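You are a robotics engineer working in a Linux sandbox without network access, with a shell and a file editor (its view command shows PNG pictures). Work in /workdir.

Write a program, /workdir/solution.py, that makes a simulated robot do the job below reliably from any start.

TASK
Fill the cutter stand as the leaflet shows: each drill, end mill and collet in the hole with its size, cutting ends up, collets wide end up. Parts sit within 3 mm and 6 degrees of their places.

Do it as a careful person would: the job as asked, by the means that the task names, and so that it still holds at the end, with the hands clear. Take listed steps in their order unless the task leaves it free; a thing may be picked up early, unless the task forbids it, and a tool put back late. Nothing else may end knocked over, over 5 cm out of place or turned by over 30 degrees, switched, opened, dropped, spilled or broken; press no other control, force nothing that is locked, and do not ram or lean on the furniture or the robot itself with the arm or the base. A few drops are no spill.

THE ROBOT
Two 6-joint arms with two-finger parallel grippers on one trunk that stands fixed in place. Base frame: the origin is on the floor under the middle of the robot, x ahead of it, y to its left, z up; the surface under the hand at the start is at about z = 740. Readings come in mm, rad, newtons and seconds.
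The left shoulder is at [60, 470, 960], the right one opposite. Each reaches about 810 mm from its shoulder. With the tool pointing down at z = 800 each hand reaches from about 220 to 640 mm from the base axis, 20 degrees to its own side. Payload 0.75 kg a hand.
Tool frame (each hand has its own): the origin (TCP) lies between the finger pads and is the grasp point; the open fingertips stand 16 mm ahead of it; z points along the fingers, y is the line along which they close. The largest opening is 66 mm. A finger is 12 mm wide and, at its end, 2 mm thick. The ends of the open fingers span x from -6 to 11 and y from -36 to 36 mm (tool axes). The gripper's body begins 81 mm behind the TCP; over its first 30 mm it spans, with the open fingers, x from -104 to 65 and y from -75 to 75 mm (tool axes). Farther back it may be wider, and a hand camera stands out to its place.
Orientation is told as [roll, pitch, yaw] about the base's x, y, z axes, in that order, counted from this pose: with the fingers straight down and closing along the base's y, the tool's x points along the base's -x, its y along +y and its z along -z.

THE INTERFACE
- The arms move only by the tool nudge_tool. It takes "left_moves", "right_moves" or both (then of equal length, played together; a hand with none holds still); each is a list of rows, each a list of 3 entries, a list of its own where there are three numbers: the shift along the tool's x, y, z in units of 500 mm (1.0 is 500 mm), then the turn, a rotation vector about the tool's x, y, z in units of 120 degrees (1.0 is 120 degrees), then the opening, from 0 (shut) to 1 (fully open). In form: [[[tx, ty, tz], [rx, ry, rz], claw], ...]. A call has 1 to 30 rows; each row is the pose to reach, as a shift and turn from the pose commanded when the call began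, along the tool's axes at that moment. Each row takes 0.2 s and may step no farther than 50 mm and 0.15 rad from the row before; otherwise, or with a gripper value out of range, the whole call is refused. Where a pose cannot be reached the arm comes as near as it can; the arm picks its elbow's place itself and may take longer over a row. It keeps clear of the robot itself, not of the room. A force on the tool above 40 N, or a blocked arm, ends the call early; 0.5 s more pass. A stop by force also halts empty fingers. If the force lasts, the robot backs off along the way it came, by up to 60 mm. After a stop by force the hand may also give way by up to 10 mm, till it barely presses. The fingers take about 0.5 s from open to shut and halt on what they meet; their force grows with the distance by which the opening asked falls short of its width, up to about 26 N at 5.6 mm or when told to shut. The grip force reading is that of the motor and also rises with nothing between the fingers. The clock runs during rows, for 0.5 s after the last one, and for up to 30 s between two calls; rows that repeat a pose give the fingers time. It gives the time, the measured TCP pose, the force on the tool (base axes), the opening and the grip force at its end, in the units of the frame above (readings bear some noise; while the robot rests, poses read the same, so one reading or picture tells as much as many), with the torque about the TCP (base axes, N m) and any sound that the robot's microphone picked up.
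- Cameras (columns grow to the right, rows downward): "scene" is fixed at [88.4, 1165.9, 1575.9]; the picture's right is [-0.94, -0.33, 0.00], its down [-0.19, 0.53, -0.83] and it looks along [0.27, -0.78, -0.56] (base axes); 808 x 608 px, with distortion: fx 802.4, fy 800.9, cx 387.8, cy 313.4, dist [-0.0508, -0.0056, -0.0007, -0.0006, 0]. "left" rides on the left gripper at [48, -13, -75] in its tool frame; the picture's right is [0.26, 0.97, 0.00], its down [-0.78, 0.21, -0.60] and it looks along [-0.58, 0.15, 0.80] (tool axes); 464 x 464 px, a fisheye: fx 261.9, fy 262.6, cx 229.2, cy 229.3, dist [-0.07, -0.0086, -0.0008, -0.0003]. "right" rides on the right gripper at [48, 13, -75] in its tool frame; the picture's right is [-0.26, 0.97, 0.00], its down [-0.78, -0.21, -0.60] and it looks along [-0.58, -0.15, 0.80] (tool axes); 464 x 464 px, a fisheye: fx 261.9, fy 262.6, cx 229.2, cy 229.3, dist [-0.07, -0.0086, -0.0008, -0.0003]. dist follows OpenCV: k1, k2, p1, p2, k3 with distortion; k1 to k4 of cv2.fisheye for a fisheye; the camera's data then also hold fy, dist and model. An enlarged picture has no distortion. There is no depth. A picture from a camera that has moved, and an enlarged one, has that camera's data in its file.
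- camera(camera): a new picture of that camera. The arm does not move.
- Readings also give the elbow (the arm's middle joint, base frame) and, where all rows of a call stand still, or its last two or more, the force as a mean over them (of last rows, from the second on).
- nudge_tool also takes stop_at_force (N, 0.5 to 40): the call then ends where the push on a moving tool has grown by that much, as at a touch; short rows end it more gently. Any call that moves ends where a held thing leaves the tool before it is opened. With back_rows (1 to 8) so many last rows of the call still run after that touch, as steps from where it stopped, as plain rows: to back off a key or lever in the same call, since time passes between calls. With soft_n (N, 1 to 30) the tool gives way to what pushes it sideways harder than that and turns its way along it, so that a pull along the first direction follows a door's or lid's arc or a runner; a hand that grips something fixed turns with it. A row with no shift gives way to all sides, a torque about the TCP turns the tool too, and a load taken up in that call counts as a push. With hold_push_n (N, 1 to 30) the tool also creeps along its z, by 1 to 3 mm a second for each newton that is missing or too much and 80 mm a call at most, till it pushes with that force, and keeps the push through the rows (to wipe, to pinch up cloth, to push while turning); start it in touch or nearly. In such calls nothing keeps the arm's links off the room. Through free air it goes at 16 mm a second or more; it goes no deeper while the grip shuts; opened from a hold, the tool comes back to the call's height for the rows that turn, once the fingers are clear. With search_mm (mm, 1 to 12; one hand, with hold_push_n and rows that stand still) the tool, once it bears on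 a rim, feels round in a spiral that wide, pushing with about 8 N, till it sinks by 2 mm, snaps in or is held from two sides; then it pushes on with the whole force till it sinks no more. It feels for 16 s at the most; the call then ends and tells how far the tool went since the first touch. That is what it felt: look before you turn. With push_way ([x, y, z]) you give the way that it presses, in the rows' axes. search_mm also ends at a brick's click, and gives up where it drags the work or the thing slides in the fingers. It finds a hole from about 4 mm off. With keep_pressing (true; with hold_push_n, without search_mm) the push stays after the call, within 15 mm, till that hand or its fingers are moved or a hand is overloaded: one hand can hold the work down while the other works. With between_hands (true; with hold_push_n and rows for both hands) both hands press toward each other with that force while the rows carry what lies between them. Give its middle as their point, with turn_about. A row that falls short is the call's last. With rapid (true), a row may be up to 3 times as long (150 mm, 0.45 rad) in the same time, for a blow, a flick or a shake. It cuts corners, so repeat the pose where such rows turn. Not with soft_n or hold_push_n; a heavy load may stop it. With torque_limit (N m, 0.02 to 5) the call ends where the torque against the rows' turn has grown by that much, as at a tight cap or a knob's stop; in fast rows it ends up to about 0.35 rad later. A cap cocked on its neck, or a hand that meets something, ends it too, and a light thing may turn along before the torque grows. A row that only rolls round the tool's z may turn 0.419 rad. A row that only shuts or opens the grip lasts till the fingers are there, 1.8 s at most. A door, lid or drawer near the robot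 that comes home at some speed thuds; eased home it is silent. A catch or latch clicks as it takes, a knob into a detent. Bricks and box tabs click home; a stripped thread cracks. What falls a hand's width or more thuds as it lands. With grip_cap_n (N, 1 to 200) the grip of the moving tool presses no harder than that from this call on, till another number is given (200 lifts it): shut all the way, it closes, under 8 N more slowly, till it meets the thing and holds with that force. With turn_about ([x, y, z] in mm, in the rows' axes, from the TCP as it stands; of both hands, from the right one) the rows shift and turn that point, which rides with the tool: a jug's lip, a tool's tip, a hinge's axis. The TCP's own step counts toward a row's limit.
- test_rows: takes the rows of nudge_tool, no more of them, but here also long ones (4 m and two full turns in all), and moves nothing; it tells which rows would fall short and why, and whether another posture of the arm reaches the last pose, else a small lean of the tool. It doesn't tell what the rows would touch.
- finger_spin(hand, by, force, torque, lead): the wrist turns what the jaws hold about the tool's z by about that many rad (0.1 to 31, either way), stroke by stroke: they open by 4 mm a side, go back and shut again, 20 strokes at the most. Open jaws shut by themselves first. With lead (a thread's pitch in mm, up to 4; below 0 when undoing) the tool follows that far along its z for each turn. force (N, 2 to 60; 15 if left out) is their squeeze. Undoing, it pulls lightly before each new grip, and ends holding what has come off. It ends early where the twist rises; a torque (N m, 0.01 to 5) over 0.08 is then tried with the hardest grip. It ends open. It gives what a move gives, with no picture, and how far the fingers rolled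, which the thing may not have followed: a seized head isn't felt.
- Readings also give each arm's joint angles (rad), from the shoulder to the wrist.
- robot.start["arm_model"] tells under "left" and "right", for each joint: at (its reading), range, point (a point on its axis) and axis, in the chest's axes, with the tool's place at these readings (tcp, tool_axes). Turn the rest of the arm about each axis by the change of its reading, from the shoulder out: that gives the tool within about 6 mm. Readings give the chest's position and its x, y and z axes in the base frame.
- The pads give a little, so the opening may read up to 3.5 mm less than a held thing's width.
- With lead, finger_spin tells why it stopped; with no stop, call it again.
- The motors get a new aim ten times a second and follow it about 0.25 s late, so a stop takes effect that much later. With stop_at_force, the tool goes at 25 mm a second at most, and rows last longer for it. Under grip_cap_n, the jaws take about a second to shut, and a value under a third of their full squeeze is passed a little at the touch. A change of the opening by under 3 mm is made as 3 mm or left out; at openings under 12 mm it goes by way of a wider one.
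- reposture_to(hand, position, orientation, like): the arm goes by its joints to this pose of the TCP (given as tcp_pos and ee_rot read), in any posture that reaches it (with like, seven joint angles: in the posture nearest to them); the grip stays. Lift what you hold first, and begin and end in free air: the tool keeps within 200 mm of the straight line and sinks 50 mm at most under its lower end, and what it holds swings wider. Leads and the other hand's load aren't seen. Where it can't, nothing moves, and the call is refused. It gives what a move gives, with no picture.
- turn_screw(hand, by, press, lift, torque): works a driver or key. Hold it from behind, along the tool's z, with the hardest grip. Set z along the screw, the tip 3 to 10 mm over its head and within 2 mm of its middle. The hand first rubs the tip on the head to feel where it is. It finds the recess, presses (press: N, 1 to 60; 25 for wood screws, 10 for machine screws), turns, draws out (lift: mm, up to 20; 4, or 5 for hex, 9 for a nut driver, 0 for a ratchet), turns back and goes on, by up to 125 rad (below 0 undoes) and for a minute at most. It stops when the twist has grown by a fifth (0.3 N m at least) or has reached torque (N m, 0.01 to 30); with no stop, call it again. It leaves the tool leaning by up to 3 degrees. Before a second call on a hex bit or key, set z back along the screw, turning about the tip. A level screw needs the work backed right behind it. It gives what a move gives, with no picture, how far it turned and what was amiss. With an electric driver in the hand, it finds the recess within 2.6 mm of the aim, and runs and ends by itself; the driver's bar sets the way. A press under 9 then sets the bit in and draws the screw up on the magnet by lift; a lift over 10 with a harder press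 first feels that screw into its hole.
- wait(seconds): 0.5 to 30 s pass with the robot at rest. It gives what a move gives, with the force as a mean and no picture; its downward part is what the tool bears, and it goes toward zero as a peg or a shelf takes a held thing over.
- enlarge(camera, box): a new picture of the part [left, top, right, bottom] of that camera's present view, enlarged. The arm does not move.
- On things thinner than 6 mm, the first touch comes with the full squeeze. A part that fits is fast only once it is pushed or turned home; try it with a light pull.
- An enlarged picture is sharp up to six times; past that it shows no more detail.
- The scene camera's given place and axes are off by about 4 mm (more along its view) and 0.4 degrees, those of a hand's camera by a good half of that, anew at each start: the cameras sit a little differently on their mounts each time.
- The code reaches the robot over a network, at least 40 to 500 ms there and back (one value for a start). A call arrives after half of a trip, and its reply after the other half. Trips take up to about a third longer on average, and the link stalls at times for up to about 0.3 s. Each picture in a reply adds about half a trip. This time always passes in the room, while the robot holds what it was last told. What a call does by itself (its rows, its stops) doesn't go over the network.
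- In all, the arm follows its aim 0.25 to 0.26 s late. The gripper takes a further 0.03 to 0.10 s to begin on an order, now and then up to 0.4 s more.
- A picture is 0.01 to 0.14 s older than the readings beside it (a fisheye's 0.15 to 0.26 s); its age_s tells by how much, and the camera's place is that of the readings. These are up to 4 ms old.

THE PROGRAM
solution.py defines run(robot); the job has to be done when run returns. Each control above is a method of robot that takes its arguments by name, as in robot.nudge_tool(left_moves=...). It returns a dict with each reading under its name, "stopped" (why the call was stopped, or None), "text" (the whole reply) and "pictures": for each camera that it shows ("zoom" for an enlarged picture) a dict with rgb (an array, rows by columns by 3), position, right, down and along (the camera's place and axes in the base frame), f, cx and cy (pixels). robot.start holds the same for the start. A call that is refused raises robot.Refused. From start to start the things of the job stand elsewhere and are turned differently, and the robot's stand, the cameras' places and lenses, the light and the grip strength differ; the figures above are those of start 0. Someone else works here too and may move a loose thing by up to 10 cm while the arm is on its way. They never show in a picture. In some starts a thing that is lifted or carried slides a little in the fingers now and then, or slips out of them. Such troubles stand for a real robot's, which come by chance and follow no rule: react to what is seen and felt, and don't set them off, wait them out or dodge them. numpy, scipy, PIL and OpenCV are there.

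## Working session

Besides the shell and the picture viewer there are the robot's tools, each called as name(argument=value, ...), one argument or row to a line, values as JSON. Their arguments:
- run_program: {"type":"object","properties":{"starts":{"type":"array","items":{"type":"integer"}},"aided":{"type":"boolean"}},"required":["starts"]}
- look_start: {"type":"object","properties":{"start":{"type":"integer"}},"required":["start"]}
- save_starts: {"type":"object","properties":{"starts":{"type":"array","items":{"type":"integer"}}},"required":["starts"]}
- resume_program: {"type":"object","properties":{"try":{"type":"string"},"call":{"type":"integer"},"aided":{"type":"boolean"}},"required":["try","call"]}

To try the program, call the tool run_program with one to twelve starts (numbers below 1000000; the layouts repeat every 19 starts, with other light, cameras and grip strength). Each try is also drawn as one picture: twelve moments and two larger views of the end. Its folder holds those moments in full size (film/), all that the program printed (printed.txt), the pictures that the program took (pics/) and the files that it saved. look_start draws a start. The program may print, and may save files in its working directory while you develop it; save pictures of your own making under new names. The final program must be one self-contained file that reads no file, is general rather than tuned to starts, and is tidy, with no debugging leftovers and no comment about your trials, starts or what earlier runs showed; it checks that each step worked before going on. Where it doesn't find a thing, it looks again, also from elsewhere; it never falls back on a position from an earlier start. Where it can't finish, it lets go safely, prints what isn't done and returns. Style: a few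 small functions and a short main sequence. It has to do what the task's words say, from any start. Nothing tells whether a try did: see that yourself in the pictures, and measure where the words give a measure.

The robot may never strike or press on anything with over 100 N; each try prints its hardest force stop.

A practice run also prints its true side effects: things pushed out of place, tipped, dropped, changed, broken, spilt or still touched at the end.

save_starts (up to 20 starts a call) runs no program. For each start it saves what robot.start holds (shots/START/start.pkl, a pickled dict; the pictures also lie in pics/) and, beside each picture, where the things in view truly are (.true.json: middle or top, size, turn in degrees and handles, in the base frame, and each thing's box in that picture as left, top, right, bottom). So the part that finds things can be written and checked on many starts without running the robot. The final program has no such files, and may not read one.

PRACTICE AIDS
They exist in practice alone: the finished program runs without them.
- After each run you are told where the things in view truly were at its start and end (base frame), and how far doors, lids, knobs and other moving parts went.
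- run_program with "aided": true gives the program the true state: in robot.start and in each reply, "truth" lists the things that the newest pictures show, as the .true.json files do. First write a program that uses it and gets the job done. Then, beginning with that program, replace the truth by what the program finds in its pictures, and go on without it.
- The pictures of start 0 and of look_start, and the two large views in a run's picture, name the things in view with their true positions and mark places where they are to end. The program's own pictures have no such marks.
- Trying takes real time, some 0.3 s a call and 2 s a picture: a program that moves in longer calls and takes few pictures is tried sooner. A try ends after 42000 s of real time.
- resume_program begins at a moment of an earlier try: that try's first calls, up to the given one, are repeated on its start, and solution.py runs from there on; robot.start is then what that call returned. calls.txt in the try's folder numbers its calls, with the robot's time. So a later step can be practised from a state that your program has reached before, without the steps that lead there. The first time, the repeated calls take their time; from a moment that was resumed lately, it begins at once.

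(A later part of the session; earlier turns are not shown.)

```bash
cd /workdir; cat src/30_pictures.py src/32_board.py src/35_room.py src/36_finding.py
```

```text
# ---------------------------------------------------------------- pictures

def camera_pose(picture):
    axes = np.array([picture["right"], picture["down"], picture["along"]]).T
    return pose(Rotation.from_matrix(axes).as_matrix(), picture["position"])


class View:
    """A picture with its lens and the place of its camera."""

    def __init__(self, picture, place):
        self.lens, self.place = picture, place
        self.q = self.tool = self.opening = self.tint = None  # set for a hand's camera
        self.rgb = picture["rgb"].astype(np.float32)
        self.centre = np.array([picture["cx"], picture["cy"]])
        self.focal = np.array([picture["f"], picture.get("fy", picture["f"])])

    def told_in(self, frame):
        """The same view, with places told in another frame."""
        view = copy.copy(self)
        view.place, view.tool = inverse(frame) @ self.place, inverse(frame) @ self.tool
        return view

    def pixels(self, points):
        return project(self.lens, apply(inverse(self.place), points))

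    def rays(self, pixels):
        """Unit directions, in the camera's axes, of a hand camera's pixels."""
        xy = (pixels - self.centre) / self.focal
        if self.lens.get("model") == "fisheye":
            xy = cv2.fisheye.undistortPoints(xy.reshape(-1, 1, 2), np.eye(3), np.array(self.lens["dist"]))
            xy = xy.reshape(pixels.shape)
        return unit(np.concatenate([xy, np.ones_like(xy[..., :1])], -1))

    def sample(self, points, image=None):
        """The picture's values at a 2-d array of points in the room."""
        uv = self.pixels(points).astype(np.float32)
        return cv2.remap(self.rgb if image is None else image, uv[..., 0], uv[..., 1], cv2.INTER_LINEAR)

    def shows(self, points, border=4):
        uv, size = self.pixels(points), np.array(self.rgb.shape[1::-1])
        inside = ((uv > border) & (uv < size - 1 - border)).all(-1)
        if self.lens.get("model") == "fisheye":
            inside &= np.linalg.norm(uv - self.centre, axis=-1) < 0.53 * size[0]
        return inside

    def sees(self, points):
        """Whether points are in a hand camera's picture and not behind the fingers."""
        eye = apply(inverse(self.tool), self.place[:3, 3])
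        ray = apply(inverse(self.tool), points) - eye
        at_tips = eye + ray * (16 - eye[2]) / np.maximum(ray[..., 2:], 1e-3)
        between_fingers = (np.abs(at_tips[..., 1]) < self.opening / 2 - 3) & (at_tips[..., 0] > -70)
        return self.shows(points) & ((at_tips[..., 0] > 12) | between_fingers)


def project(lens, points):
    """Pixels of points given in the camera's axes."""
    xy, depth = points[..., :2], points[..., 2:]
    k = lens.get("dist")
    if lens.get("model") == "fisheye":
        r = np.linalg.norm(xy, axis=-1, keepdims=True) + 1e-9
        a = np.minimum(np.arctan2(r, depth), 1.5)
        xy = xy / r * a * (1 + k[0] * a**2 + k[1] * a**4 + k[2] * a**6 + k[3] * a**8)
    else:
        xy = np.clip(xy / np.maximum(depth, 1e-3), -1.8, 1.8)
        if k is not None:
            r2 = (xy**2).sum(-1, keepdims=True)
            xy = xy * (1 + k[0] * r2 + k[1] * r2**2)
    return xy * [lens["f"], lens.get("fy", lens["f"])] + [lens["cx"], lens["cy"]]


def patch(centre, rows, columns, step):
    """A level grid of points as seen from above: rows run toward -x, columns toward -y."""
    x, y = np.meshgrid((rows / 2 - 0.5 - np.arange(rows)) * step,
                       (columns / 2 - 0.5 - np.arange(columns)) * step, indexing="ij")
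    return np.dstack([x, y, 0 * x]) + centre


def vertex(a, b, c):
    """Where the parabola through three evenly spaced values peaks, from the middle one."""
    return np.clip(0.5 * (a - c) / np.minimum(a - 2 * b + c, -1e-9), -1, 1)


def best_match(image, template):
    """The template's shift from the image's middle (pixels, up and left) and its score."""
    score = np.nan_to_num(cv2.matchTemplate(image, template, cv2.TM_CCOEFF_NORMED))
    i, j = np.unravel_index(score[1:-1, 1:-1].argmax(), np.array(score.shape) - 2) + np.array([1, 1])
    found = np.array([i + vertex(*score[i - 1:i + 2, j]), j + vertex(*score[i, j - 1:j + 2])])
    return (np.array(score.shape) - 1) / 2 - found, score[i, j]


@functools.cache
def label_image(size, blur):
    text = str(size)
    ink = np.zeros((32, 10 + 20 * len(text)), np.float32)
    for i, digit in enumerate(text):
        rows = [f"{int(GLYPHS[digit][k:k + 5], 16):020b}" for k in range(0, 140, 5)]
        left = 5 + 19.2 * i + 0.4 * (len(text) - 1)
        ink += cv2.warpAffine(np.array([list(map(int, r)) for r in rows], np.float32),
                              np.float32([[1, 0, left], [0, 1, 2]]), ink.shape[::-1])
    return cv2.GaussianBlur(1 - ink, (0, 0), blur)


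def find_labels(view, reach):
    """The stand's size labels, sought within reach (mm): their places and where they appear."""
    red, pairs = np.ascontiguousarray(view.rgb[..., 0]), []
    for (_, size), hole in HOLES.items():
        place = hole + LABEL_OFFSET
        blur = 1.6 * np.linalg.norm(view.place[:3, 3] - place) / view.focal[0]
        template = label_image(size, round(float(np.clip(blur, 1, 2.4)), 1))
        if view.shows(place, 12) and unit(view.place[:3, 3] - place)[2] > 0.3:
            grid = patch(place, *(np.array(template.shape) + 4 * round(reach)), 0.5)
            shift, score = best_match(view.sample(grid, red), template)
            if score > 0.72:
                pairs.append((place, place + np.append(shift / 2, 0)))
    if not pairs:
        return np.zeros((0, 3)), np.zeros((0, 3))
    places, seen = np.array(pairs).transpose(1, 0, 2)
    shift = seen - places
    allowed = 0.8 + 0.004 * reach * np.linalg.norm(places[:, None] - places, axis=2)
    agree = np.linalg.norm(shift[:, None] - shift, axis=2) < allowed
    keep = agree[agree.sum(1).argmax()]
    return places[keep], seen[keep]


# ---------------------------------------------------------------- finding the board

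def greenness(rgb):
    """About 1 on the mat, 0 on grey things and -1 on wood."""
    return (rgb[..., 1] - rgb[..., 0]) / (rgb[..., 1] + rgb[..., 0] + 12) / 0.14


def within(points, boxes, margin=0.0):
    """Whether points lie over any of the boxes."""
    xy, boxes = points[..., None, :2], np.reshape(boxes, (-1, 2, 3))
    return ((xy > boxes[:, 0, :2] - margin) & (xy < boxes[:, 1, :2] + margin)).all(-1).any(-1)


def find_board(views):
    """A score and the stand's rough pose in the views' frame, from the mat's outline and the wood on it."""
    step, top = 5.0, STEPS[1, 1, 2]
    room = patch([520, 50, MAT_HEIGHT], 340, 380, step)
    low, high = (np.array([greenness(view.sample(grid)) * view.shows(grid) for view in views]) for grid in (room, room + top * EZ))
    green, wood = np.float32(low.max(0) > 0.45), np.float32(high.min(0) < -0.45)
    matches = []
    for yaw in np.radians(np.arange(-45, 46, 1.5)):
        grid = patch([0, 0, 0], 181, 201, step) @ turn(EZ, yaw)
        mat = within(grid, MAT) & ~within(grid, WOOD)
        score = (cv2.matchTemplate(green, np.float32(mat * 2 - 1), cv2.TM_CCORR)
                 + cv2.matchTemplate(wood, np.float32(within(grid, STEPS)), cv2.TM_CCORR)) / mat.sum()
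        i, j = np.unravel_index(score.argmax(), score.shape)
        matches.append((score[i, j], pose(turn(EZ, yaw), room[i + 90, j + 100])))
    return best(matches)


# ---------------------------------------------------------------- parts and free room

class Trouble(Exception):
    """A step did not work; it may be tried again after a new look."""


@dataclass(eq=False)
class Part:
    kind: str
    size: int
    ends: np.ndarray = None  # middles of its foot and its top; None while its place is not known
    seated: bool = False
    first_place: np.ndarray = None  # its ends when it was first taken
    lost_at: np.ndarray = None  # x and y of its middle when it last went missing

    def __str__(self):
        return f"{self.size} mm {self.kind}"

    @property
    def hole(self):
        return HOLES[self.kind, self.size]

    @property
    def length(self):
        return LENGTHS[self.kind, self.size]

    @property
    def radius(self):
        return COLLET_RADIUS if self.kind == COLLET else self.size / 2

    @property
    def stance(self):
        """1 on its foot, -1 on its head, 0 on its side."""
        return int(axis_of(self.ends)[2] / 0.9)

    @property
    def is_lost(self):
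        return self.ends is None and self.lost_at is not None

    def lying(self, foot, axis):
        return np.array([foot, foot + self.length * axis])

    def lose(self):
        self.lost_at, self.ends, self.seated = self.ends.mean(0)[:2], None, False

    def home(self):
        return self.lying(self.hole - HOLE_DEPTH[self.kind] * EZ, EZ)


def axis_of(ends):
    return unit(ends[1] - ends[0])


@functools.cache
def hand_balls(sign, opening):
    """Balls (x, y, z, radius) that fill the fingers, the body, the cameras and the wrist."""
    balls = []
    for back in (1.5, 4, 7, 11, 16, 22, 29, 38, 49, 62, 78):
        half, r = 5.0 + 0.3 * back, min(1.0 + 0.21 * back, 14)
        for x in np.linspace(r - half, half - r, 4 if back < 12 else 3 if back < 30 else 2):
            balls += [(x, side * (opening / 2 + 0.05 * back + r), 16 - back, r) for side in (-1, 1)]
    balls += [(x, y, -90, 14) for x in (-27, -5, 17) for y in np.linspace(-63, 63, 7)]
    balls += [(53, -13 * sign, -82, 17), (35, -13 * sign, -92, 14)]
    balls += [(x, y, -117, 27) for x in (-55, -76, -97) for y in (-14, 14)]
    return np.array(balls + [(0, 0, z, 42) for z in (-130, -165, -200)], float)


def rod_balls(ends, radius):
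    count = int(np.linalg.norm(ends[1] - ends[0]) / max(radius, 5)) + 1
    inset = radius * axis_of(ends)
    return np.c_[np.linspace(ends[0] + inset, ends[1] - inset, count), np.full(count, radius)]


def box_distance(points, boxes):
    p = points[..., None, :]
    return np.linalg.norm(np.maximum(np.maximum(boxes[:, 0] - p, p - boxes[:, 1]), 0), axis=-1).min(-1)


def rod_distance(points, ends, radius):
    offset, axis = points - ends.mean(0), axis_of(ends)
    along = offset @ axis
    across = np.sqrt(np.maximum((offset**2).sum(-1) - along**2, 0))
    return np.hypot(np.maximum(np.abs(along) - np.linalg.norm(ends[1] - ends[0]) / 2, 0),
                    np.maximum(across - radius, 0))


def ball_gap(points, radii, balls):
    return (np.linalg.norm(points[..., None, :] - balls[:, :3], axis=-1) - balls[:, 3]).min(-1) - radii


def floor_under(points):
    """The height of the table, the mat or the wood on it under some points."""
    return np.max([np.where(within(points, box), box[1, 2], TABLE) for box in (MAT, *WOOD)], axis=0)


def scenery_distance(p):
    """How far points are from the table, the board and the leaflet behind it."""
    leaflet = np.maximum.reduce([0.9 * (138 + 0.48 * (p[..., 2] - TABLE) - p[..., 0]),
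                                 np.abs(p[..., 1]) - 240, p[..., 2] - 290])
    return np.minimum.reduce([p[..., 2] - TABLE, box_distance(p, np.vstack([WOOD, [MAT]])), leaflet])


# ---------------------------------------------------------------- finding loose parts

def chroma(rgb):
    return np.log((rgb[..., 1:] + 4) / (rgb[..., :2] + 4))


def mat_tint(rgb, known):
    """The mat's chroma in a picture that shows enough of it."""
    mat = (greenness(rgb) > 0.45) & (rgb[..., 1] > 60) & (rgb[..., 1] < 245)
    return np.median(chroma(rgb[mat]), 0) if known is None or mat.mean() > 0.1 else known


def metal(view, points):
    """How much points look like steel, and like gold, rather than like the mat, wood or their shade."""
    rgb = cv2.GaussianBlur(view.sample(points), (0, 0), 0.6)
    tint = chroma(rgb) - view.tint
    grey = tint @ [-2.48, 3.57]
    pale_wood = (rgb[..., 0] > 205) & (tint[..., 1] < -0.03)
    return np.float32(np.clip((grey - 0.3) / 0.35, 0, 1) * ~pale_wood), np.float32(np.clip(-2 * grey - 1, 0, 1))


def at_height(view, points, z):
    """Where the lines of sight through some points reach another height."""
    eye = view.place[:3, 3]
    return eye + (points - eye) * (eye[2] - z) / (eye[2] - points[..., 2:])


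@functools.lru_cache(1)
def busy_ground(view):
    """A picture's mask: 1 on the board and, as the table is as grey as steel, on what shows sharp detail there."""
    points = apply(view.place, view.rays(np.dstack(np.indices(view.rgb.shape[:2], float)[::-1])))
    top, bottom = at_height(view, points, 0), at_height(view, points, TABLE)
    pixel = (view.place[2, 3] - TABLE) / view.focal[0]
    near_board = within(top, MAT, 6 + 3 * pixel) | within(bottom, MAT, 6 + 3 * pixel)
    shade = np.log(cv2.GaussianBlur(view.rgb, (0, 0), 1) + 20)
    detail = cv2.GaussianBlur(np.linalg.norm(shade - cv2.GaussianBlur(shade, (0, 0), 2), axis=2), (0, 0), 1)
    sharp = (detail > 0.015 + 2 * np.percentile(detail, 15)) & ~near_board & view.sees(bottom)
    wide, narrow = (cv2.getStructuringElement(cv2.MORPH_ELLIPSE, (n, n)) for n in (int(10 / pixel) | 1, 5))
    things = cv2.erode(cv2.morphologyEx(np.float32(sharp), cv2.MORPH_CLOSE, wide), narrow)
    return np.maximum(within(top, MAT, -2), things)


def loose_metal(view, points):
    """The steel and the gold of things on the board or the table at some points, and which of these are in sight."""
    seen = view.sees(points) & within(at_height(view, points, TABLE), TABLE_TOP)
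    return *(metal(view, points) * (seen * view.sample(points, busy_ground(view)))), seen


def peaks_of(score, least, apart):
    """The places of a map's peaks, the highest first."""
    peaks = np.argwhere((score == cv2.dilate(score, np.ones((apart, apart)))) & (score > least))
    return peaks[np.argsort(-score[tuple(peaks.T)])]


def find_bores(view, middle, reach, step):
    """Collet tops within reach of a point, in its level: each one's middle, bore and score."""
    count = int(21 / step) | 1
    radius = np.linalg.norm(patch([0, 0, 0], count, count, step), axis=2)
    grid = patch(middle, *[count + 2 * int(reach / step)] * 2, step)
    red = cv2.morphologyEx(view.sample(grid)[..., 0], cv2.MORPH_CLOSE, np.ones([int(1 / step) | 1] * 2))
    steel, top = metal(view, grid)[0], np.float32(radius < 9.3)

    def mean(image, weights):
        return cv2.matchTemplate(np.float32(image), weights / weights.sum(), cv2.TM_CCORR)

    seen, bores, scores = mean(view.sees(grid), top) > 0.999, np.arange(4, 18), []
    for bore in bores:
        ring = np.float32(1 / (1 + np.exp((bore / 2 + 0.1 - radius) / (0.6 * step))))
        fits = seen & (mean(steel, ring * top) > 0.45) & (mean(red, 1 - ring) < 0.72 * mean(red, ring * top) - 3)
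        scores.append(np.where(fits, cv2.matchTemplate(red, ring, cv2.TM_CCOEFF_NORMED, mask=top), 0))
    found, scores = [], np.array(scores)
    bores = bores + 1.6 * (1 - unit(view.place[:3, 3] - middle)[2]) ** 2  # a slanting view makes a bore look narrow
    for i, j in peaks_of(scores.max(0), 0.7, count):
        k = scores[1:-1, i, j].argmax() + 1
        found.append((grid[i + count // 2, j + count // 2], bores[k] + vertex(*scores[k - 1:k + 2, i, j]), scores[k, i, j]))
    return found


def slit_depth(view, middle, bore):
    """How strongly eight slits show in a collet's end; only the wide end has them."""
    angles = np.radians(np.arange(0, 360, 2.0))
    ring = middle + np.linspace(min(bore / 2 + 0.8, 8.7), 9.0, 5)[:, None, None] * (turn(EZ, angles) @ EX)
    shade = np.log(view.sample(ring).mean((0, 2)) + 10)
    return np.abs((shade * np.exp(8j * angles)).mean())


def find_lumps(view, middle, reach):
    """Points on lumps of steel, of about a collet's size, within reach of a point."""
    grid = patch(middle, reach, reach, 2.0)
    return [grid[i, j] for i, j in peaks_of(cv2.GaussianBlur(loose_metal(view, grid)[0], (0, 0), 4), 0.3, 11)]


def collet_edges(eye, ends):
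    """Lines along which a collet shows edges from the side: its rings, its outline and its slits."""
    axis = axis_of(ends)
    rings = np.array([rim_points(eye, ends + height * axis, radius, np.linspace(-85, 85, 13))
                      for height, radius in COLLET_RINGS])
    return np.vstack([rings, np.linspace(rings[0], rings[1], 13, axis=1)[[0, 4, 6, 8, 12]]])


def edge_field(rgb):
    """Each pixel's edge as a complex number of length up to 1, at twice the angle of its normal."""
    rows, columns = np.gradient(cv2.GaussianBlur(rgb, (0, 0), 0.8), axis=(0, 1))
    field = ((rows + 1j * columns) ** 2).sum(2)
    return field / (np.abs(field) + 30)


def pieces(lines):
    """The middles (row, column) of the pieces of some lines in a picture, and weights that pick out edges along them."""
    middles = np.round((lines[:, 1:] + lines[:, :-1]) / 2).astype(int).reshape(-1, 2)
    return middles, -(unit(np.diff(lines, axis=1)) @ [1, -1j]).ravel() ** 2 / len(middles)


def fallen_collet(middle, heading):
    return middle + np.outer([-17, 17], turn(EZ, np.radians(heading)) @ turn(EY, -COLLET_TAPER) @ EX)


def find_fallen(view, middle, reach, step):
    """The best match for a collet that lies on its side within reach of a point, in its level: score and ends."""
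    rim, span = int(26 / step), 2 * int(reach / step) + 1
    grid = patch(middle, span + 2 * rim, span + 2 * rim, step)
    field = edge_field(view.sample(grid)) * view.sees(grid)
    steely = cv2.blur(metal(view, grid)[0], [int(18 / step)] * 2)[rim:-rim, rim:-rim] > 0.2
    matches = []
    for heading in np.arange(0, 360, 12 * step):
        ends = fallen_collet(middle, heading)
        lines = (middle - at_height(view, collet_edges(view.place[:3, 3], ends), middle[2]))[..., :2] / step
        places, weights = pieces(lines)
        places = np.clip(places + rim, 0, 2 * rim)
        score = sum((field[i:i + span, j:j + span] * weight).real for (i, j), weight in zip(places, weights)) * steely
        i, j = np.unravel_index(score.argmax(), score.shape)
        matches.append((score[i, j], ends - middle + grid[i + rim, j + rim]))
    return best(matches)


@dataclass
class Bar:
    """What looks like a lying cutter; its ends are the foot and the tip."""
    ends: np.ndarray
    width: float
    gold: bool
    whole: bool


def trace_bar(view, middle, axis):
    """Follow a bar of metal from a point on it to both its ends."""
    along, across = np.arange(-160, 160, 0.5), np.arange(-12, 12.1, 0.5)
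    for _ in range(3):
        side = np.cross(EZ, axis)
        strip = middle + along[:, None, None] * axis + across[:, None] * side
        steel, gold, seen = loose_metal(view, strip)
        filled = steel + gold
        on = np.uint8(filled[:, np.abs(across) < 2.6].mean(1, keepdims=True) > 0.3)
        joined = [cv2.morphologyEx(on, cv2.MORPH_CLOSE, np.ones((gap, 1))) for gap in (9, 55)]
        on_board = within(at_height(view, strip[:, across == 0], 0), MAT, -3)
        runs = cv2.connectedComponents(np.where(on_board, *joined))[1][:, 0]
        run = np.flatnonzero((runs == runs[len(along) // 2]) & (runs > 0))
        if len(run) < 50:
            return None
        width = np.median(filled[run].sum(1)) / 2
        weights = filled[run] * (np.abs(across) < width / 2 + 3) + 1e-3
        slope, offset = np.polyfit(along[run], weights @ across / weights.sum(1), 1, w=weights.sum(1))
        ends = middle + along[run[[0, -1]], None] * (axis + slope * side) + offset * side
        middle, axis = ends.mean(0), axis_of(ends)
    shade = np.log(view.sample(strip)[run][:, np.abs(across) < 0.4 * width, 0] + 20)
    rough = [shade[rows].std(0).mean() + 3 * gold[run][rows].mean() for rows in (slice(8, 48), slice(-48, -8))]
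    around = seen[max(run[0] - 6, 0):run[-1] + 7, np.abs(across) < width / 2 + 1]
    return Bar(ends if rough[0] < rough[1] else ends[::-1], width, gold[run].sum() > 0.15 * filled[run].sum(), around.all())


def find_bars(view, middle, reach):
    """The bars of metal within reach of a point, in its level."""
    grid = patch(middle, reach, reach, 2.0)
    filled = sum(loose_metal(view, grid)[:2])
    axes, ridges = turn(EZ, np.radians(np.arange(0, 180, 6))) @ EX, []
    for axis in axes:
        along, across = (np.abs(patch([0, 0, 0], 25, 25, 2.0) @ a) for a in (axis, np.cross(EZ, axis)))
        bands = [np.float32((along < 18) & (np.abs(across - offset) < 2)) for offset in (0, 13)]
        ridges.append(cv2.filter2D(filled, -1, bands[0] / bands[0].sum() - 2 * bands[1] / bands[1].sum()))
    bars, ridges = [], np.array(ridges)
    for i, j in peaks_of(ridges.max(0), 0.45, 7):
        if all(rod_distance(grid[i, j], bar.ends, bar.width / 2) > 3 for bar in bars):
            bar = trace_bar(view, grid[i, j], axes[ridges[:, i, j].argmax()])
            if bar and all(np.linalg.norm((bar.ends - b.ends).mean(0)) > 6 for b in bars):
                bars.append(bar)
    return bars
```

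```bash
cd /workdir; cat src/45_outline.py src/50_plan.py src/55_setup.py src/56_survey.py
```

```text
# ---------------------------------------------------------------- a cutter in the fingers

def edge_strength(profiles, step):
    """How sharply the colour changes along each profile (rows by samples by colours), from 0 to 1."""
    slope = np.linalg.norm(np.gradient(profiles, axis=1), axis=2) / step
    return slope / (slope + 6)


def straight_edges(view, line, side, across, pixel):
    """The straight edges beside a line of points: each one's offsets at the line's ends, and its strength."""
    step = across[1] - across[0]
    strip = view.sample(line[:, None] + across[:, None] * side)
    strength = edge_strength(strip.reshape(len(line) // 5, 5, -1, 3).mean(1), step / pixel)
    share, slants = np.linspace(-0.5, 0.5, len(strength)), np.arange(-0.8, 0.8, step / np.ptp(across) * 2) * np.ptp(across) / 2
    votes = np.mean([np.interp(across + s * slants[:, None], across, row, 0, 0) for s, row in zip(share, strength)], 0)
    peaks = np.argwhere(votes[1:-1, 1:-1] == cv2.dilate(votes[1:-1, 1:-1], np.ones((9, 5)))) + 1
    edges = []
    for i, j in peaks[np.argsort(-votes[tuple(peaks.T)])[:12]]:
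        middle = across[j] + step * vertex(*votes[i, j - 1:j + 2])
        slant = slants[i] + step * vertex(*votes[i - 1:i + 2, j])
        edges.append((middle + slant * share[[0, -1]], votes[i, j]))
    return edges


def rim_points(eye, ends, radius, angles):
    """Points on a foot's rim; the angles (degrees) count from its side toward the eye."""
    axis = axis_of(ends)
    side = unit(np.cross(axis, eye - ends[0]))
    angles = np.radians(angles)[:, None]
    return ends[0] + (radius - 0.15) * (np.cos(angles) * np.cross(side, axis) + np.sin(angles) * side)


class ShankFit:
    """Finds a held cutter in the tool's frame, from its shank's outline and from where it was thought to be."""

    def __init__(self, part, ends, spread):
        self.prior, self.radius, self.spread = ends, part.radius, np.array(spread)
        self.slimming = 0.3 if part.kind == DRILL else -0.9  # pixels by which its outline looks too narrow
        self.reach = (5 * EZ - ends[0]) @ axis_of(ends)
        self.x = np.zeros(5)  # in spreads: shift and lean across the pads; shift, swivel and slide along them
        self.cues = {}

    def ends(self, x=None):
        across, lean, shift, swivel, slide = (self.x if x is None else x) * self.spread
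        axis = axis_of(self.prior)
        pivot, normal = self.prior[0] + self.reach * axis, np.cross(axis, EY)
        R = turn(swivel * EY + lean * normal)
        return (self.prior + slide * axis - pivot) @ R.T + pivot + across * EY + shift * normal

    def misfit(self, x):
        return np.concatenate([x[:3], x[3:] / (1 + x[3:] ** 2 / 4) ** 0.25] + [cue(x) for cue in self.cues.values()])

    def add(self, name, cue):
        self.cues[name] = cue
        self.x = least_squares(self.misfit, self.x, method="lm").x

    def use_sides(self, view, stretch, leeway):
        """Take in the two sides along a stretch of the shank, sought within leeway (mm); tells the weaker one's strength."""
        eye, ends = view.place[:3, 3], self.ends()
        axis = axis_of(ends)
        side = unit(np.cross(axis, eye - ends[0]))
        line = ends[0] + np.linspace(*stretch, 100)[:, None] * axis
        pixel = 1 / np.linalg.norm(view.pixels(line[50] + side) - view.pixels(line[50]))

        def offsets(x):
            ends = self.ends(x)
            normal = unit(np.cross(axis_of(ends), eye - ends[0]))
            toward = np.cross(normal, axis_of(ends))
            sine = self.radius / ((eye - ends[0]) @ toward)
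            planes = [normal * np.sqrt(1 - sine**2) + sign * sine * toward for sign in (-1, 1)]
            return np.concatenate([(eye - line[[2, -3]]) @ n / (side @ n) for n in planes])

        def errors(expected, seen):
            """How far the middle line is off at its two ends, and the width and its taper."""
            weights = np.array([[1.25, 0, -0.5, 1], [0, 1.25, -0.5, -1], [1.25, 0, 0.5, -1], [0, 1.25, 0.5, 1]])
            return (expected - seen) @ weights / pixel - [0, 0, self.slimming, 0]

        across = np.arange(-leeway, leeway, 0.4 * pixel)
        left, right = (straight_edges(view, line, side, across + sign * self.radius, pixel) for sign in (-1, 1))
        pairs = np.array([np.append(a, b) for a, _ in left for b, _ in right])
        strengths = np.array([(a, b) for _, a in left for _, b in right])
        choice = (-np.inf,)
        for swivel in range(-12, 13, 3) if not self.cues else [0]:
            x = self.x + [0, 0, 0, swivel, 0]
            slopes = np.array([errors(offsets(x + d), 0) - errors(offsets(x - d), 0) for d in np.eye(5) / 2])
            misses = errors(offsets(x), pairs)
            doubts = (misses @ inverse(np.eye(4) + 3 * slopes.T @ slopes) * misses).sum(1)
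            worth = strengths.sum(1) - 0.04 * doubts - 0.2 * (swivel != 0)
            choice = max(choice, (worth.max(), worth.argmax(), swivel))
        self.x[3] += choice[2]
        self.add("sides", lambda x: errors(offsets(x), pairs[choice[1]]))
        return strengths[choice[1]].min()

    def scan(self, view, angle, start, stop):
        """The foot's rim about an angle, moved along the shank pixel by half pixel: its points and the edges there."""
        axis = axis_of(self.ends())
        rim = rim_points(view.place[:3, 3], self.ends(), self.radius, angle + np.linspace(-62, 62, 25))
        pixel = 1 / np.linalg.norm(view.pixels(rim[12] + axis) - view.pixels(rim[12]))
        points = rim[:, None] + np.arange(start, stop, -0.5 * pixel)[:, None] * axis
        return points[12], view.sample(points), pixel

    def add_foot(self, view, angle, point, pixel):
        eye, axis = view.place[:3, 3], axis_of(self.ends())
        ray = unit(point - eye)
        normal = unit(axis - (axis @ ray) * ray) / (0.1 + 0.3 * pixel)
        self.add("foot", lambda x: (rim_points(eye, self.ends(x), self.radius, [angle]) - eye) @ normal)

    def use_outer_rim(self, view, leeway):
        """Take in where the foot stands out against the mat, sought within leeway (mm); tells how sharply."""
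        ends = self.ends()
        angle = 0 if (view.place[:3, 3] - ends[0]) @ axis_of(ends) > 0 else 180
        points, colours, pixel = self.scan(view, angle, leeway, -leeway)
        strength = edge_strength(colours, 0.5).mean(0)
        peak = (strength - 0.15 * np.linspace(-1, 1, len(points)) ** 2).argmax()
        self.add_foot(view, angle, points[peak], pixel)
        return strength[peak]

    def use_first_rim(self, view, inside):
        """Take in the first edge met along the plain shank, from `inside` the foot on; tells whether there is one."""
        points, colours, pixel = self.scan(view, 0, inside, -14)
        colours = cv2.GaussianBlur(colours, (0, 0), sigmaX=2.5, sigmaY=1.5)
        slope = np.median(np.linalg.norm(np.gradient(colours, axis=1), axis=2), 0)
        grain = max(np.median(slope[:len(slope) // 2]), 0.12)
        needed = np.minimum(5 + 0.6 * np.abs(np.linspace(inside, -14, len(slope))), 10)
        edges = np.flatnonzero(view.shows(points) & (slope > needed * grain))
        if len(edges):
            self.add_foot(view, 0, points[edges[0] + slope[edges[0]:edges[0] + 8].argmax()], pixel)
        return len(edges) > 0


# ---------------------------------------------------------------- choosing grasps and poses

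def grasp_of(part, reach, lean, ahead=5.0):
    """A part's ends in the tool's frame: held `reach` from its foot, the fingers leaning toward the foot."""
    axis = -np.array([np.cos(np.radians(lean)), 0, np.sin(np.radians(lean))])
    return part.lying(ahead * EZ - reach * axis, axis)


def frame_of(ends, side):
    x = axis_of(ends)
    z = unit(np.cross(x, side))
    return pose(np.array([x, np.cross(z, x), z]).T, ends[0])


def holding(ends, grasp, spin):
    """The tool poses at which a part so grasped has these ends; spin (degrees) turns the hand round it."""
    axis = axis_of(ends)
    side = EY if abs(axis[2]) > 0.9 else np.cross(EZ, axis)
    return frame_of(ends, side) @ pose(turn(EX, np.radians(spin)), np.zeros(3)) @ inverse(frame_of(grasp, EY))


def rating(arm, stages, opening, enough, but=None):
    """Above 0 where the arm can take all the poses of a move; 1 with room to spare in joints and around."""
    score = np.min([joint_room(arm.solve(T)) for T in stages], axis=0) / 0.2
    fit = np.flatnonzero(score > 0)
    if len(fit):
        balls = hand_balls(arm.sign, round(opening))
        gap = np.min([arm.clearance(T[fit], balls, but) for T in stages], axis=0) / enough - 0.15
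        score[fit] = np.minimum(np.minimum(score[fit], gap), 1) + 0.05 * np.clip(np.minimum(score[fit], gap), 0, 2)
    for stop in arm.stops:
        score[(score > 0) & (np.abs(stages[0] - stop)[:, :3] < [0.2, 0.2, 0.2, 45]).all((1, 2))] *= 0.5
    return score


def pick_opening(part):
    return 2 * part.radius + (20 if part.kind == COLLET and not part.stance else 13)


def release_opening(part):
    return 2 * part.radius + (8 if part.kind == COLLET else 11)


def pick_pose(arm, part, grasp, but=None):
    """The best pose for taking a part with this grasp, and its rating."""
    spin = np.arange(-120, 121, 10.0) if part.stance else np.arange(-30, 31, 5.0)
    T = holding(part.ends, grasp, spin)
    score = rating(arm, [T, shifted(T, 15 * EZ), shifted(T, 40 * EZ)], pick_opening(part), 4.0, but or part)
    score -= np.abs(spin) * (0.0005 if part.stance else 0.008)
    return T[score.argmax()], score.max()


def put_pose(arm, part, grasp, ends):
    """The best pose for standing a part so grasped at these ends, and its rating."""
    spin = np.arange(-90, 91, 5.0)
    T = holding(ends, grasp, spin)
    stages = [T, shifted(T, (HOLE_DEPTH[part.kind] + 14) * EZ), drawn_back(T, 35)]
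    score = rating(arm, stages, release_opening(part), 4.0 if part.kind == COLLET else 8.0, part)
    score -= np.abs(spin) * 0.001
    return T[score.argmax()], score.max()


def grasps(part):
    """Grasps with which a part can be stood in its hole."""
    if part.kind == COLLET and part.stance:
        return [grasp_of(part, 31, lean) for lean in (80, 70, 60, 50, 40)]
    if part.kind == COLLET:
        return [grasp_of(part, 26, lean, ahead) for lean in (36, 44, 52) for ahead in (8, 11)]
    reaches = (44, 50, 56, 62, 70) if part.kind == DRILL else part.length * np.array([0.915, 0.86, 0.8])
    return [grasp_of(part, reach, lean) for reach in reaches for lean in (24, 28, 32, 36, 42)]


def passing_grasps(part, ahead):
    """Grasps for moving a part; on a cutter they leave room for the other hand."""
    if part.kind == COLLET and part.stance < 0:
        return [grasp_of(part, 18.5, lean, ahead) for lean in ((-46,) if ahead < 11 else (-46, -70, -90, -115))]
    if part.kind == COLLET:
        return grasps(part) + [grasp_of(part, 25, lean, ahead) for lean in (-32, -12, 8, 22) if not part.stance]
    if part.kind == MILL:
        return [grasp_of(part, part.length / 2 + along, lean, ahead) for along in (-3, -1, 1, 3) for lean in (0, -10, -20, -30)]
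    return [grasp_of(part, max(part.length / 2 + 6, 72) + along, lean, ahead) for along in (0, 4, 8) for lean in (20, 10, 0, -10)]


def hand_gaps(giver, taker, grasp, turns):
    """The room between the two hands on one part, for each turn (degrees) of the taker round it.

    Fingers that open along the same line could push each other off the part, so they need more.
    """
    T = holding(giver.grasp, grasp, turns)
    balls = hand_balls(taker.sign, round(pick_opening(giver.held)))
    theirs = hand_balls(giver.sign, round(release_opening(giver.held)))
    stages = T, drawn_back(T, 20), shifted(T, 20 * EZ)
    gaps = np.min([ball_gap(apply(P, balls[:, :3]), balls[:, 3], theirs).min(-1) for P in stages], axis=0)
    return gaps - 4 * T[:, 1, 1] ** 2


def best_offer(giver, taker):
    """The best rating and grasp with which the other hand can take a held cutter and stand it in its hole."""
    part, turns = giver.held, np.arange(0, 360, 30.0)
    return best((min(put_pose(taker, part, g, part.home())[1], hand_gaps(giver, taker, g, turns).max() / 8 - 0.2), g)
                for g in grasps(part))


def meeting(giver, taker, grasp):
    """The giver's pose, and the taker's as seen from the giver, for handing a part over low above the mat."""
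    spin = np.arange(0, 360, 15.0)
    offers = holding(giver.grasp, grasp, spin)
    gaps = np.clip(hand_gaps(giver, taker, grasp, spin) / 8 - 0.2, -1, 1)
    middle = np.clip((giver.root(giver.errors) + taker.root(taker.errors))[1, 3] / 2, -100, 100)
    yaw, tilt, roll, x, y, z = choices(giver.sign * np.arange(-110, -19, 15), np.arange(30, 91, 15),
                                       np.arange(-120, 121, 20), [-120], middle + np.array([-60, 0]), [140, 190])
    G = pose(facing(yaw, tilt, roll), np.c_[x, y, z])
    T = G[:, None] @ offers[gaps > 0]
    rooms = [np.minimum(joint_room(arm.solve(P)), joint_room(arm.solve(drawn_back(P, 60))))
             for arm, P in ((giver, G[:, None]), (taker, T))]
    score = np.minimum(np.minimum(*rooms) / 0.3, gaps[gaps > 0]) - (np.abs(roll) / 600 + z / 500)[:, None]
    for i, k in zip(*np.unravel_index(np.argsort(-score, axis=None)[:300], score.shape)):
        if min(rooms[0][i, 0], rooms[1][i, k]) > 0 and all(
                arm.clearance(np.array([P, drawn_back(P, 60)]), arm.balls()).min() > 28
                for arm, P in ((giver, G[i]), (taker, T[i, k]))):
            return G[i], offers[gaps > 0][k]
    raise Trouble("the hands cannot meet")


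# ---------------------------------------------------------------- getting to know the place

def locate_board(robot, arms):
    """Find the board in the scene camera's pictures; while the arms hide much of it, turn them and look again."""
    views = []
    for inward in (0, 0.8, -0.7):
        for arm in arms:
            arm.swing([arm.rest_joints(inward)])
        picture = robot.camera(camera="scene")["pictures"]["scene"]
        views.append(View(picture, camera_pose(picture)))
        score, stand = find_board(views)
        if score > 0.6:
            break
    if score < 0.3:
        raise Trouble("the board is not to be seen")
    for arm in arms:
        arm.swing([arm.rest_joints()])
        arm.base = inverse(stand)


def label_view(arm, visited):
    """A pose that looks at the stand from a posture as unlike the visited ones as can be."""
    yaw, tilt, roll, y, height = choices(np.arange(-70, 71, 20), [-20, 0, 20, 40], [-30, 0, 30], [-70, 0, 70], [120, 180])
    R = facing(yaw, tilt, roll)
    sight = R @ [0.05, 0, 1]
    T = pose(R, np.c_[0 * y - 20, y, 0 * y + 36] + sight / np.minimum(sight[:, 2:], -0.3) * height[:, None])
    q = arm.solve(T)
    fit = (joint_room(q) > 0.15) & (T[:, 0, 3] < 20) & (np.abs(q[:, 3]) < 1.7) & (np.abs(q[:, 5]) < 2.2)
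    fit[fit] = arm.clearance(T[fit], arm.balls()) > 45
    if not fit.any():
        raise Trouble(f"the stand is out of the {arm.side} hand's reach")
    if visited:
        worth = np.linalg.norm((q[:, None] - visited) * [2, 2, 1, 1, 1, 0.7], axis=2).min(1)
    else:
        worth = 0.2 * height - np.abs(tilt - 10) - np.abs(roll) - 0.3 * np.abs(yaw) - 0.1 * np.abs(y)
    return T[fit][worth[fit].argmax()]


def calibrate(arm):
    """Learn from the stand's labels where the hand truly is when the motors tell a pose."""
    visited = []
    while len(arm.sightings) < 9 and len(visited) < 20:
        T = label_view(arm, visited)
        visited.append(arm.solve(T))
        try:
            arm.go(T, margin=40)
        except Trouble as trouble:
            print(f"Leaving out a view of the stand: {trouble}")
            continue
        view = arm.look()
        if not (len(arm.sightings) > 2 and arm.learn(view, (8, 3), 5)):
            arm.learn(view, (40, 8, 3), 6)
    if len(arm.sightings) < 6:
        raise Trouble(f"the {arm.side} hand cannot read the stand's labels")


# ---------------------------------------------------------------- looking for the parts

# Places to look at: the drills' rack, then the whole mat
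SPOTS = np.array([[-40, 230], [-40, 335]] + [[x, y] for y in (-320, -200, -70, 100, 300) for x in (50, -110)], float)
TABLE_SPOTS = np.array([[x, y] for y in (-490, 490) for x in (110, -110)], float)


def view_pose(arm, spot):
    """The best pose for looking down on a spot, and its rating."""
    yaw, tilt, far = choices(np.arange(-60, 61, 20), np.arange(0, 51, 10), [230, 280])
    R = facing(yaw, tilt)
    T = pose(R, np.append(spot, 18) - far[:, None] * (R @ [-0.05, 0, 1]) - R @ arm.eye()[:3, 3])
    room = np.minimum(joint_room(arm.solve(T)) / 0.15, arm.clearance(T, arm.balls()) / 30 - 1)
    score = np.minimum(room, 1) - tilt / 100 - np.abs(yaw) / 300 + far / 500
    return T[score.argmax()], score.max()


def box_round(ends, margin):
    return (ends[:, None] + margin * np.vstack([np.eye(3), -np.eye(3)])).reshape(-1, 3)


def explained(view, point, parts):
    """Whether what shows at a point is one of these parts."""
    sight = np.linspace(view.place[:3, 3], at_height(view, point, 0), 150)
    return any(rod_distance(sight, p.ends, p.radius).min() < 2 for p in parts if p.ends is not None)


def on_sight(arm, point, height):
    """Where the hand camera's line of sight through a point comes down to a height above what lies under it."""
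    eye = (arm.tool() @ arm.eye())[:3, 3]
    sight = eye + np.linspace(0, (eye[2] - TABLE) / (eye - point)[2], 1000)[:, None] * (point - eye)
    return sight[np.argmax(sight[:, 2] < floor_under(sight) + height)]


def identify_collet(arm, top):
    """Tell from a close picture which collet stands here and which end is up, and note its place."""
    view = arm.zoom(box_round(top[None], 17), 40)
    for top, bore, _ in find_bores(view, top, 5, 0.35)[:1]:
        wide_end_up = slit_depth(view, top, bore) > 0.01
        size = bore if wide_end_up else bore + 0.5
        part = min((p for p in arm.parts if p.kind == COLLET), key=lambda p: abs(p.size - size))
        if not part.seated:
            part.ends = part.lying(top - part.length * EZ, EZ) if wide_end_up else part.lying(top, -EZ)
            return part


def locate_fallen(arm, middle, reach):
    """The score and the ends of a collet that lies on its side within reach of a point."""
    return find_fallen(arm.zoom(box_round(middle[None], 20 + reach), 40), middle, reach, 0.4)


def resting_ends(arm, view, ends, part):
    """The true ends of a cutter that is seen at these: in a rack's grooves, or as low as other things let it lie."""
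    racked = at_height(view, ends, 11.8 + 0.707 * part.size)
    line, in_groove = np.linspace(*racked, 60), np.abs(racked[:, 1:2] - GROOVES).max(0).min() < 6
    if in_groove and any(all(within(line, rail).any() for rail in rails) for rails in RAILS.values()):
        return racked
    heights = np.transpose(choices(*[part.radius + np.arange(TABLE, 70, 1.4)] * 2))
    tries = at_height(view, ends, heights[..., None])
    lines = np.linspace(tries[:, 0], tries[:, 1], 40, axis=1)
    gaps = [lines[..., 2] - floor_under(lines) + 0.7]
    gaps += [rod_distance(lines, ends, radius) + 2 for ends, radius in arm.obstacles(part) if axis_of(ends)[2] < 0.9]
    return tries[np.argmin(heights.mean(1) + 20 * np.maximum(part.radius - np.min(gaps, axis=(0, 2)), 0))]


def identify_cutter(arm, bar):
    """Tell from a close picture, by its colour, length and width, which cutter a bar is, and note its place."""
    view = arm.zoom(box_round(bar.ends, 16))
    bar = trace_bar(view, bar.ends.mean(0), axis_of(bar.ends))
    if bar is None or not bar.whole:
        return None
    on_board = within(at_height(view, bar.ends, 0), MAT).all()  # on the table, its shadow blurs its size
    places = {p: resting_ends(arm, view, bar.ends, p) for p in arm.parts
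              if p.kind == (MILL if bar.gold else DRILL) and not p.seated and (on_board or p.is_lost)}

    def misfit(part):
        length = np.linalg.norm(np.diff(places[part], axis=0))
        width = bar.width * length / np.linalg.norm(np.diff(bar.ends, axis=0))
        return np.hypot((length + 1 - part.length) / 2, (width + 1 - part.size) / 1.5)

    part = min(places, key=misfit, default=None)
    if part and misfit(part) < (3 if on_board else 6):
        part.ends = part.lying(places[part][0], axis_of(places[part]))
        return part


def look_at(arms, spot, known):
    """Look down on a spot and note the loose parts there; those that are in the set `known` are passed over."""
    arm = max(arms, key=lambda a: view_pose(a, spot)[1])
    arm.other.park()
    arm.grip(MAX_OPENING)
    arm.go(view_pose(arm, spot)[0], margin=30)
    view = arm.look()
    arm.learn(view, least=4)
    for top, _, _ in find_bores(view, np.append(spot, LENGTHS[COLLET, 6]), 150, 0.8):
        if not explained(view, top, known):
            met = on_sight(arm, top, top[2])
            on_mat = within(met, MAT) and not within(met, STEPS, -6)
            known |= {identify_collet(arm, top if on_mat else met)} - {None}
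    for bar in find_bars(view, np.append(spot, 18), 170):
        new = [not explained(view, point, known) for point in np.linspace(*bar.ends, 7)]
        if bar.whole and np.linalg.norm(np.diff(bar.ends, axis=0)) > 48 and sum(new) > 3:
            known |= {identify_cutter(arm, bar)} - {None}
    return arm, view


def look_for_fallen(arm, view, spot, known, part):
    """See whether a lump of steel in a view is the missing collet, lying on its side."""
    for point in find_lumps(view, np.append(spot, 12), 130):
        if part.ends is None and not explained(view, point, known):
            score, ends = locate_fallen(arm, on_sight(arm, point, 12), 12)
            part.ends = ends if score > 0.44 else None


def search(arms, wanted, spots):
    """Look at one spot after the other till all the wanted parts are found."""
    known = {p for p in arms[0].parts if p.seated}
    for spot in spots:
        if all(p.ends is not None for p in wanted):
            return
        try:
            arm, view = look_at(arms, spot, known)
            if [p.kind for p in wanted] == [COLLET]:
                look_for_fallen(arm, view, spot, known, *wanted)
        except Trouble as trouble:
            print(f"Could not look at a spot: {trouble}")
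```

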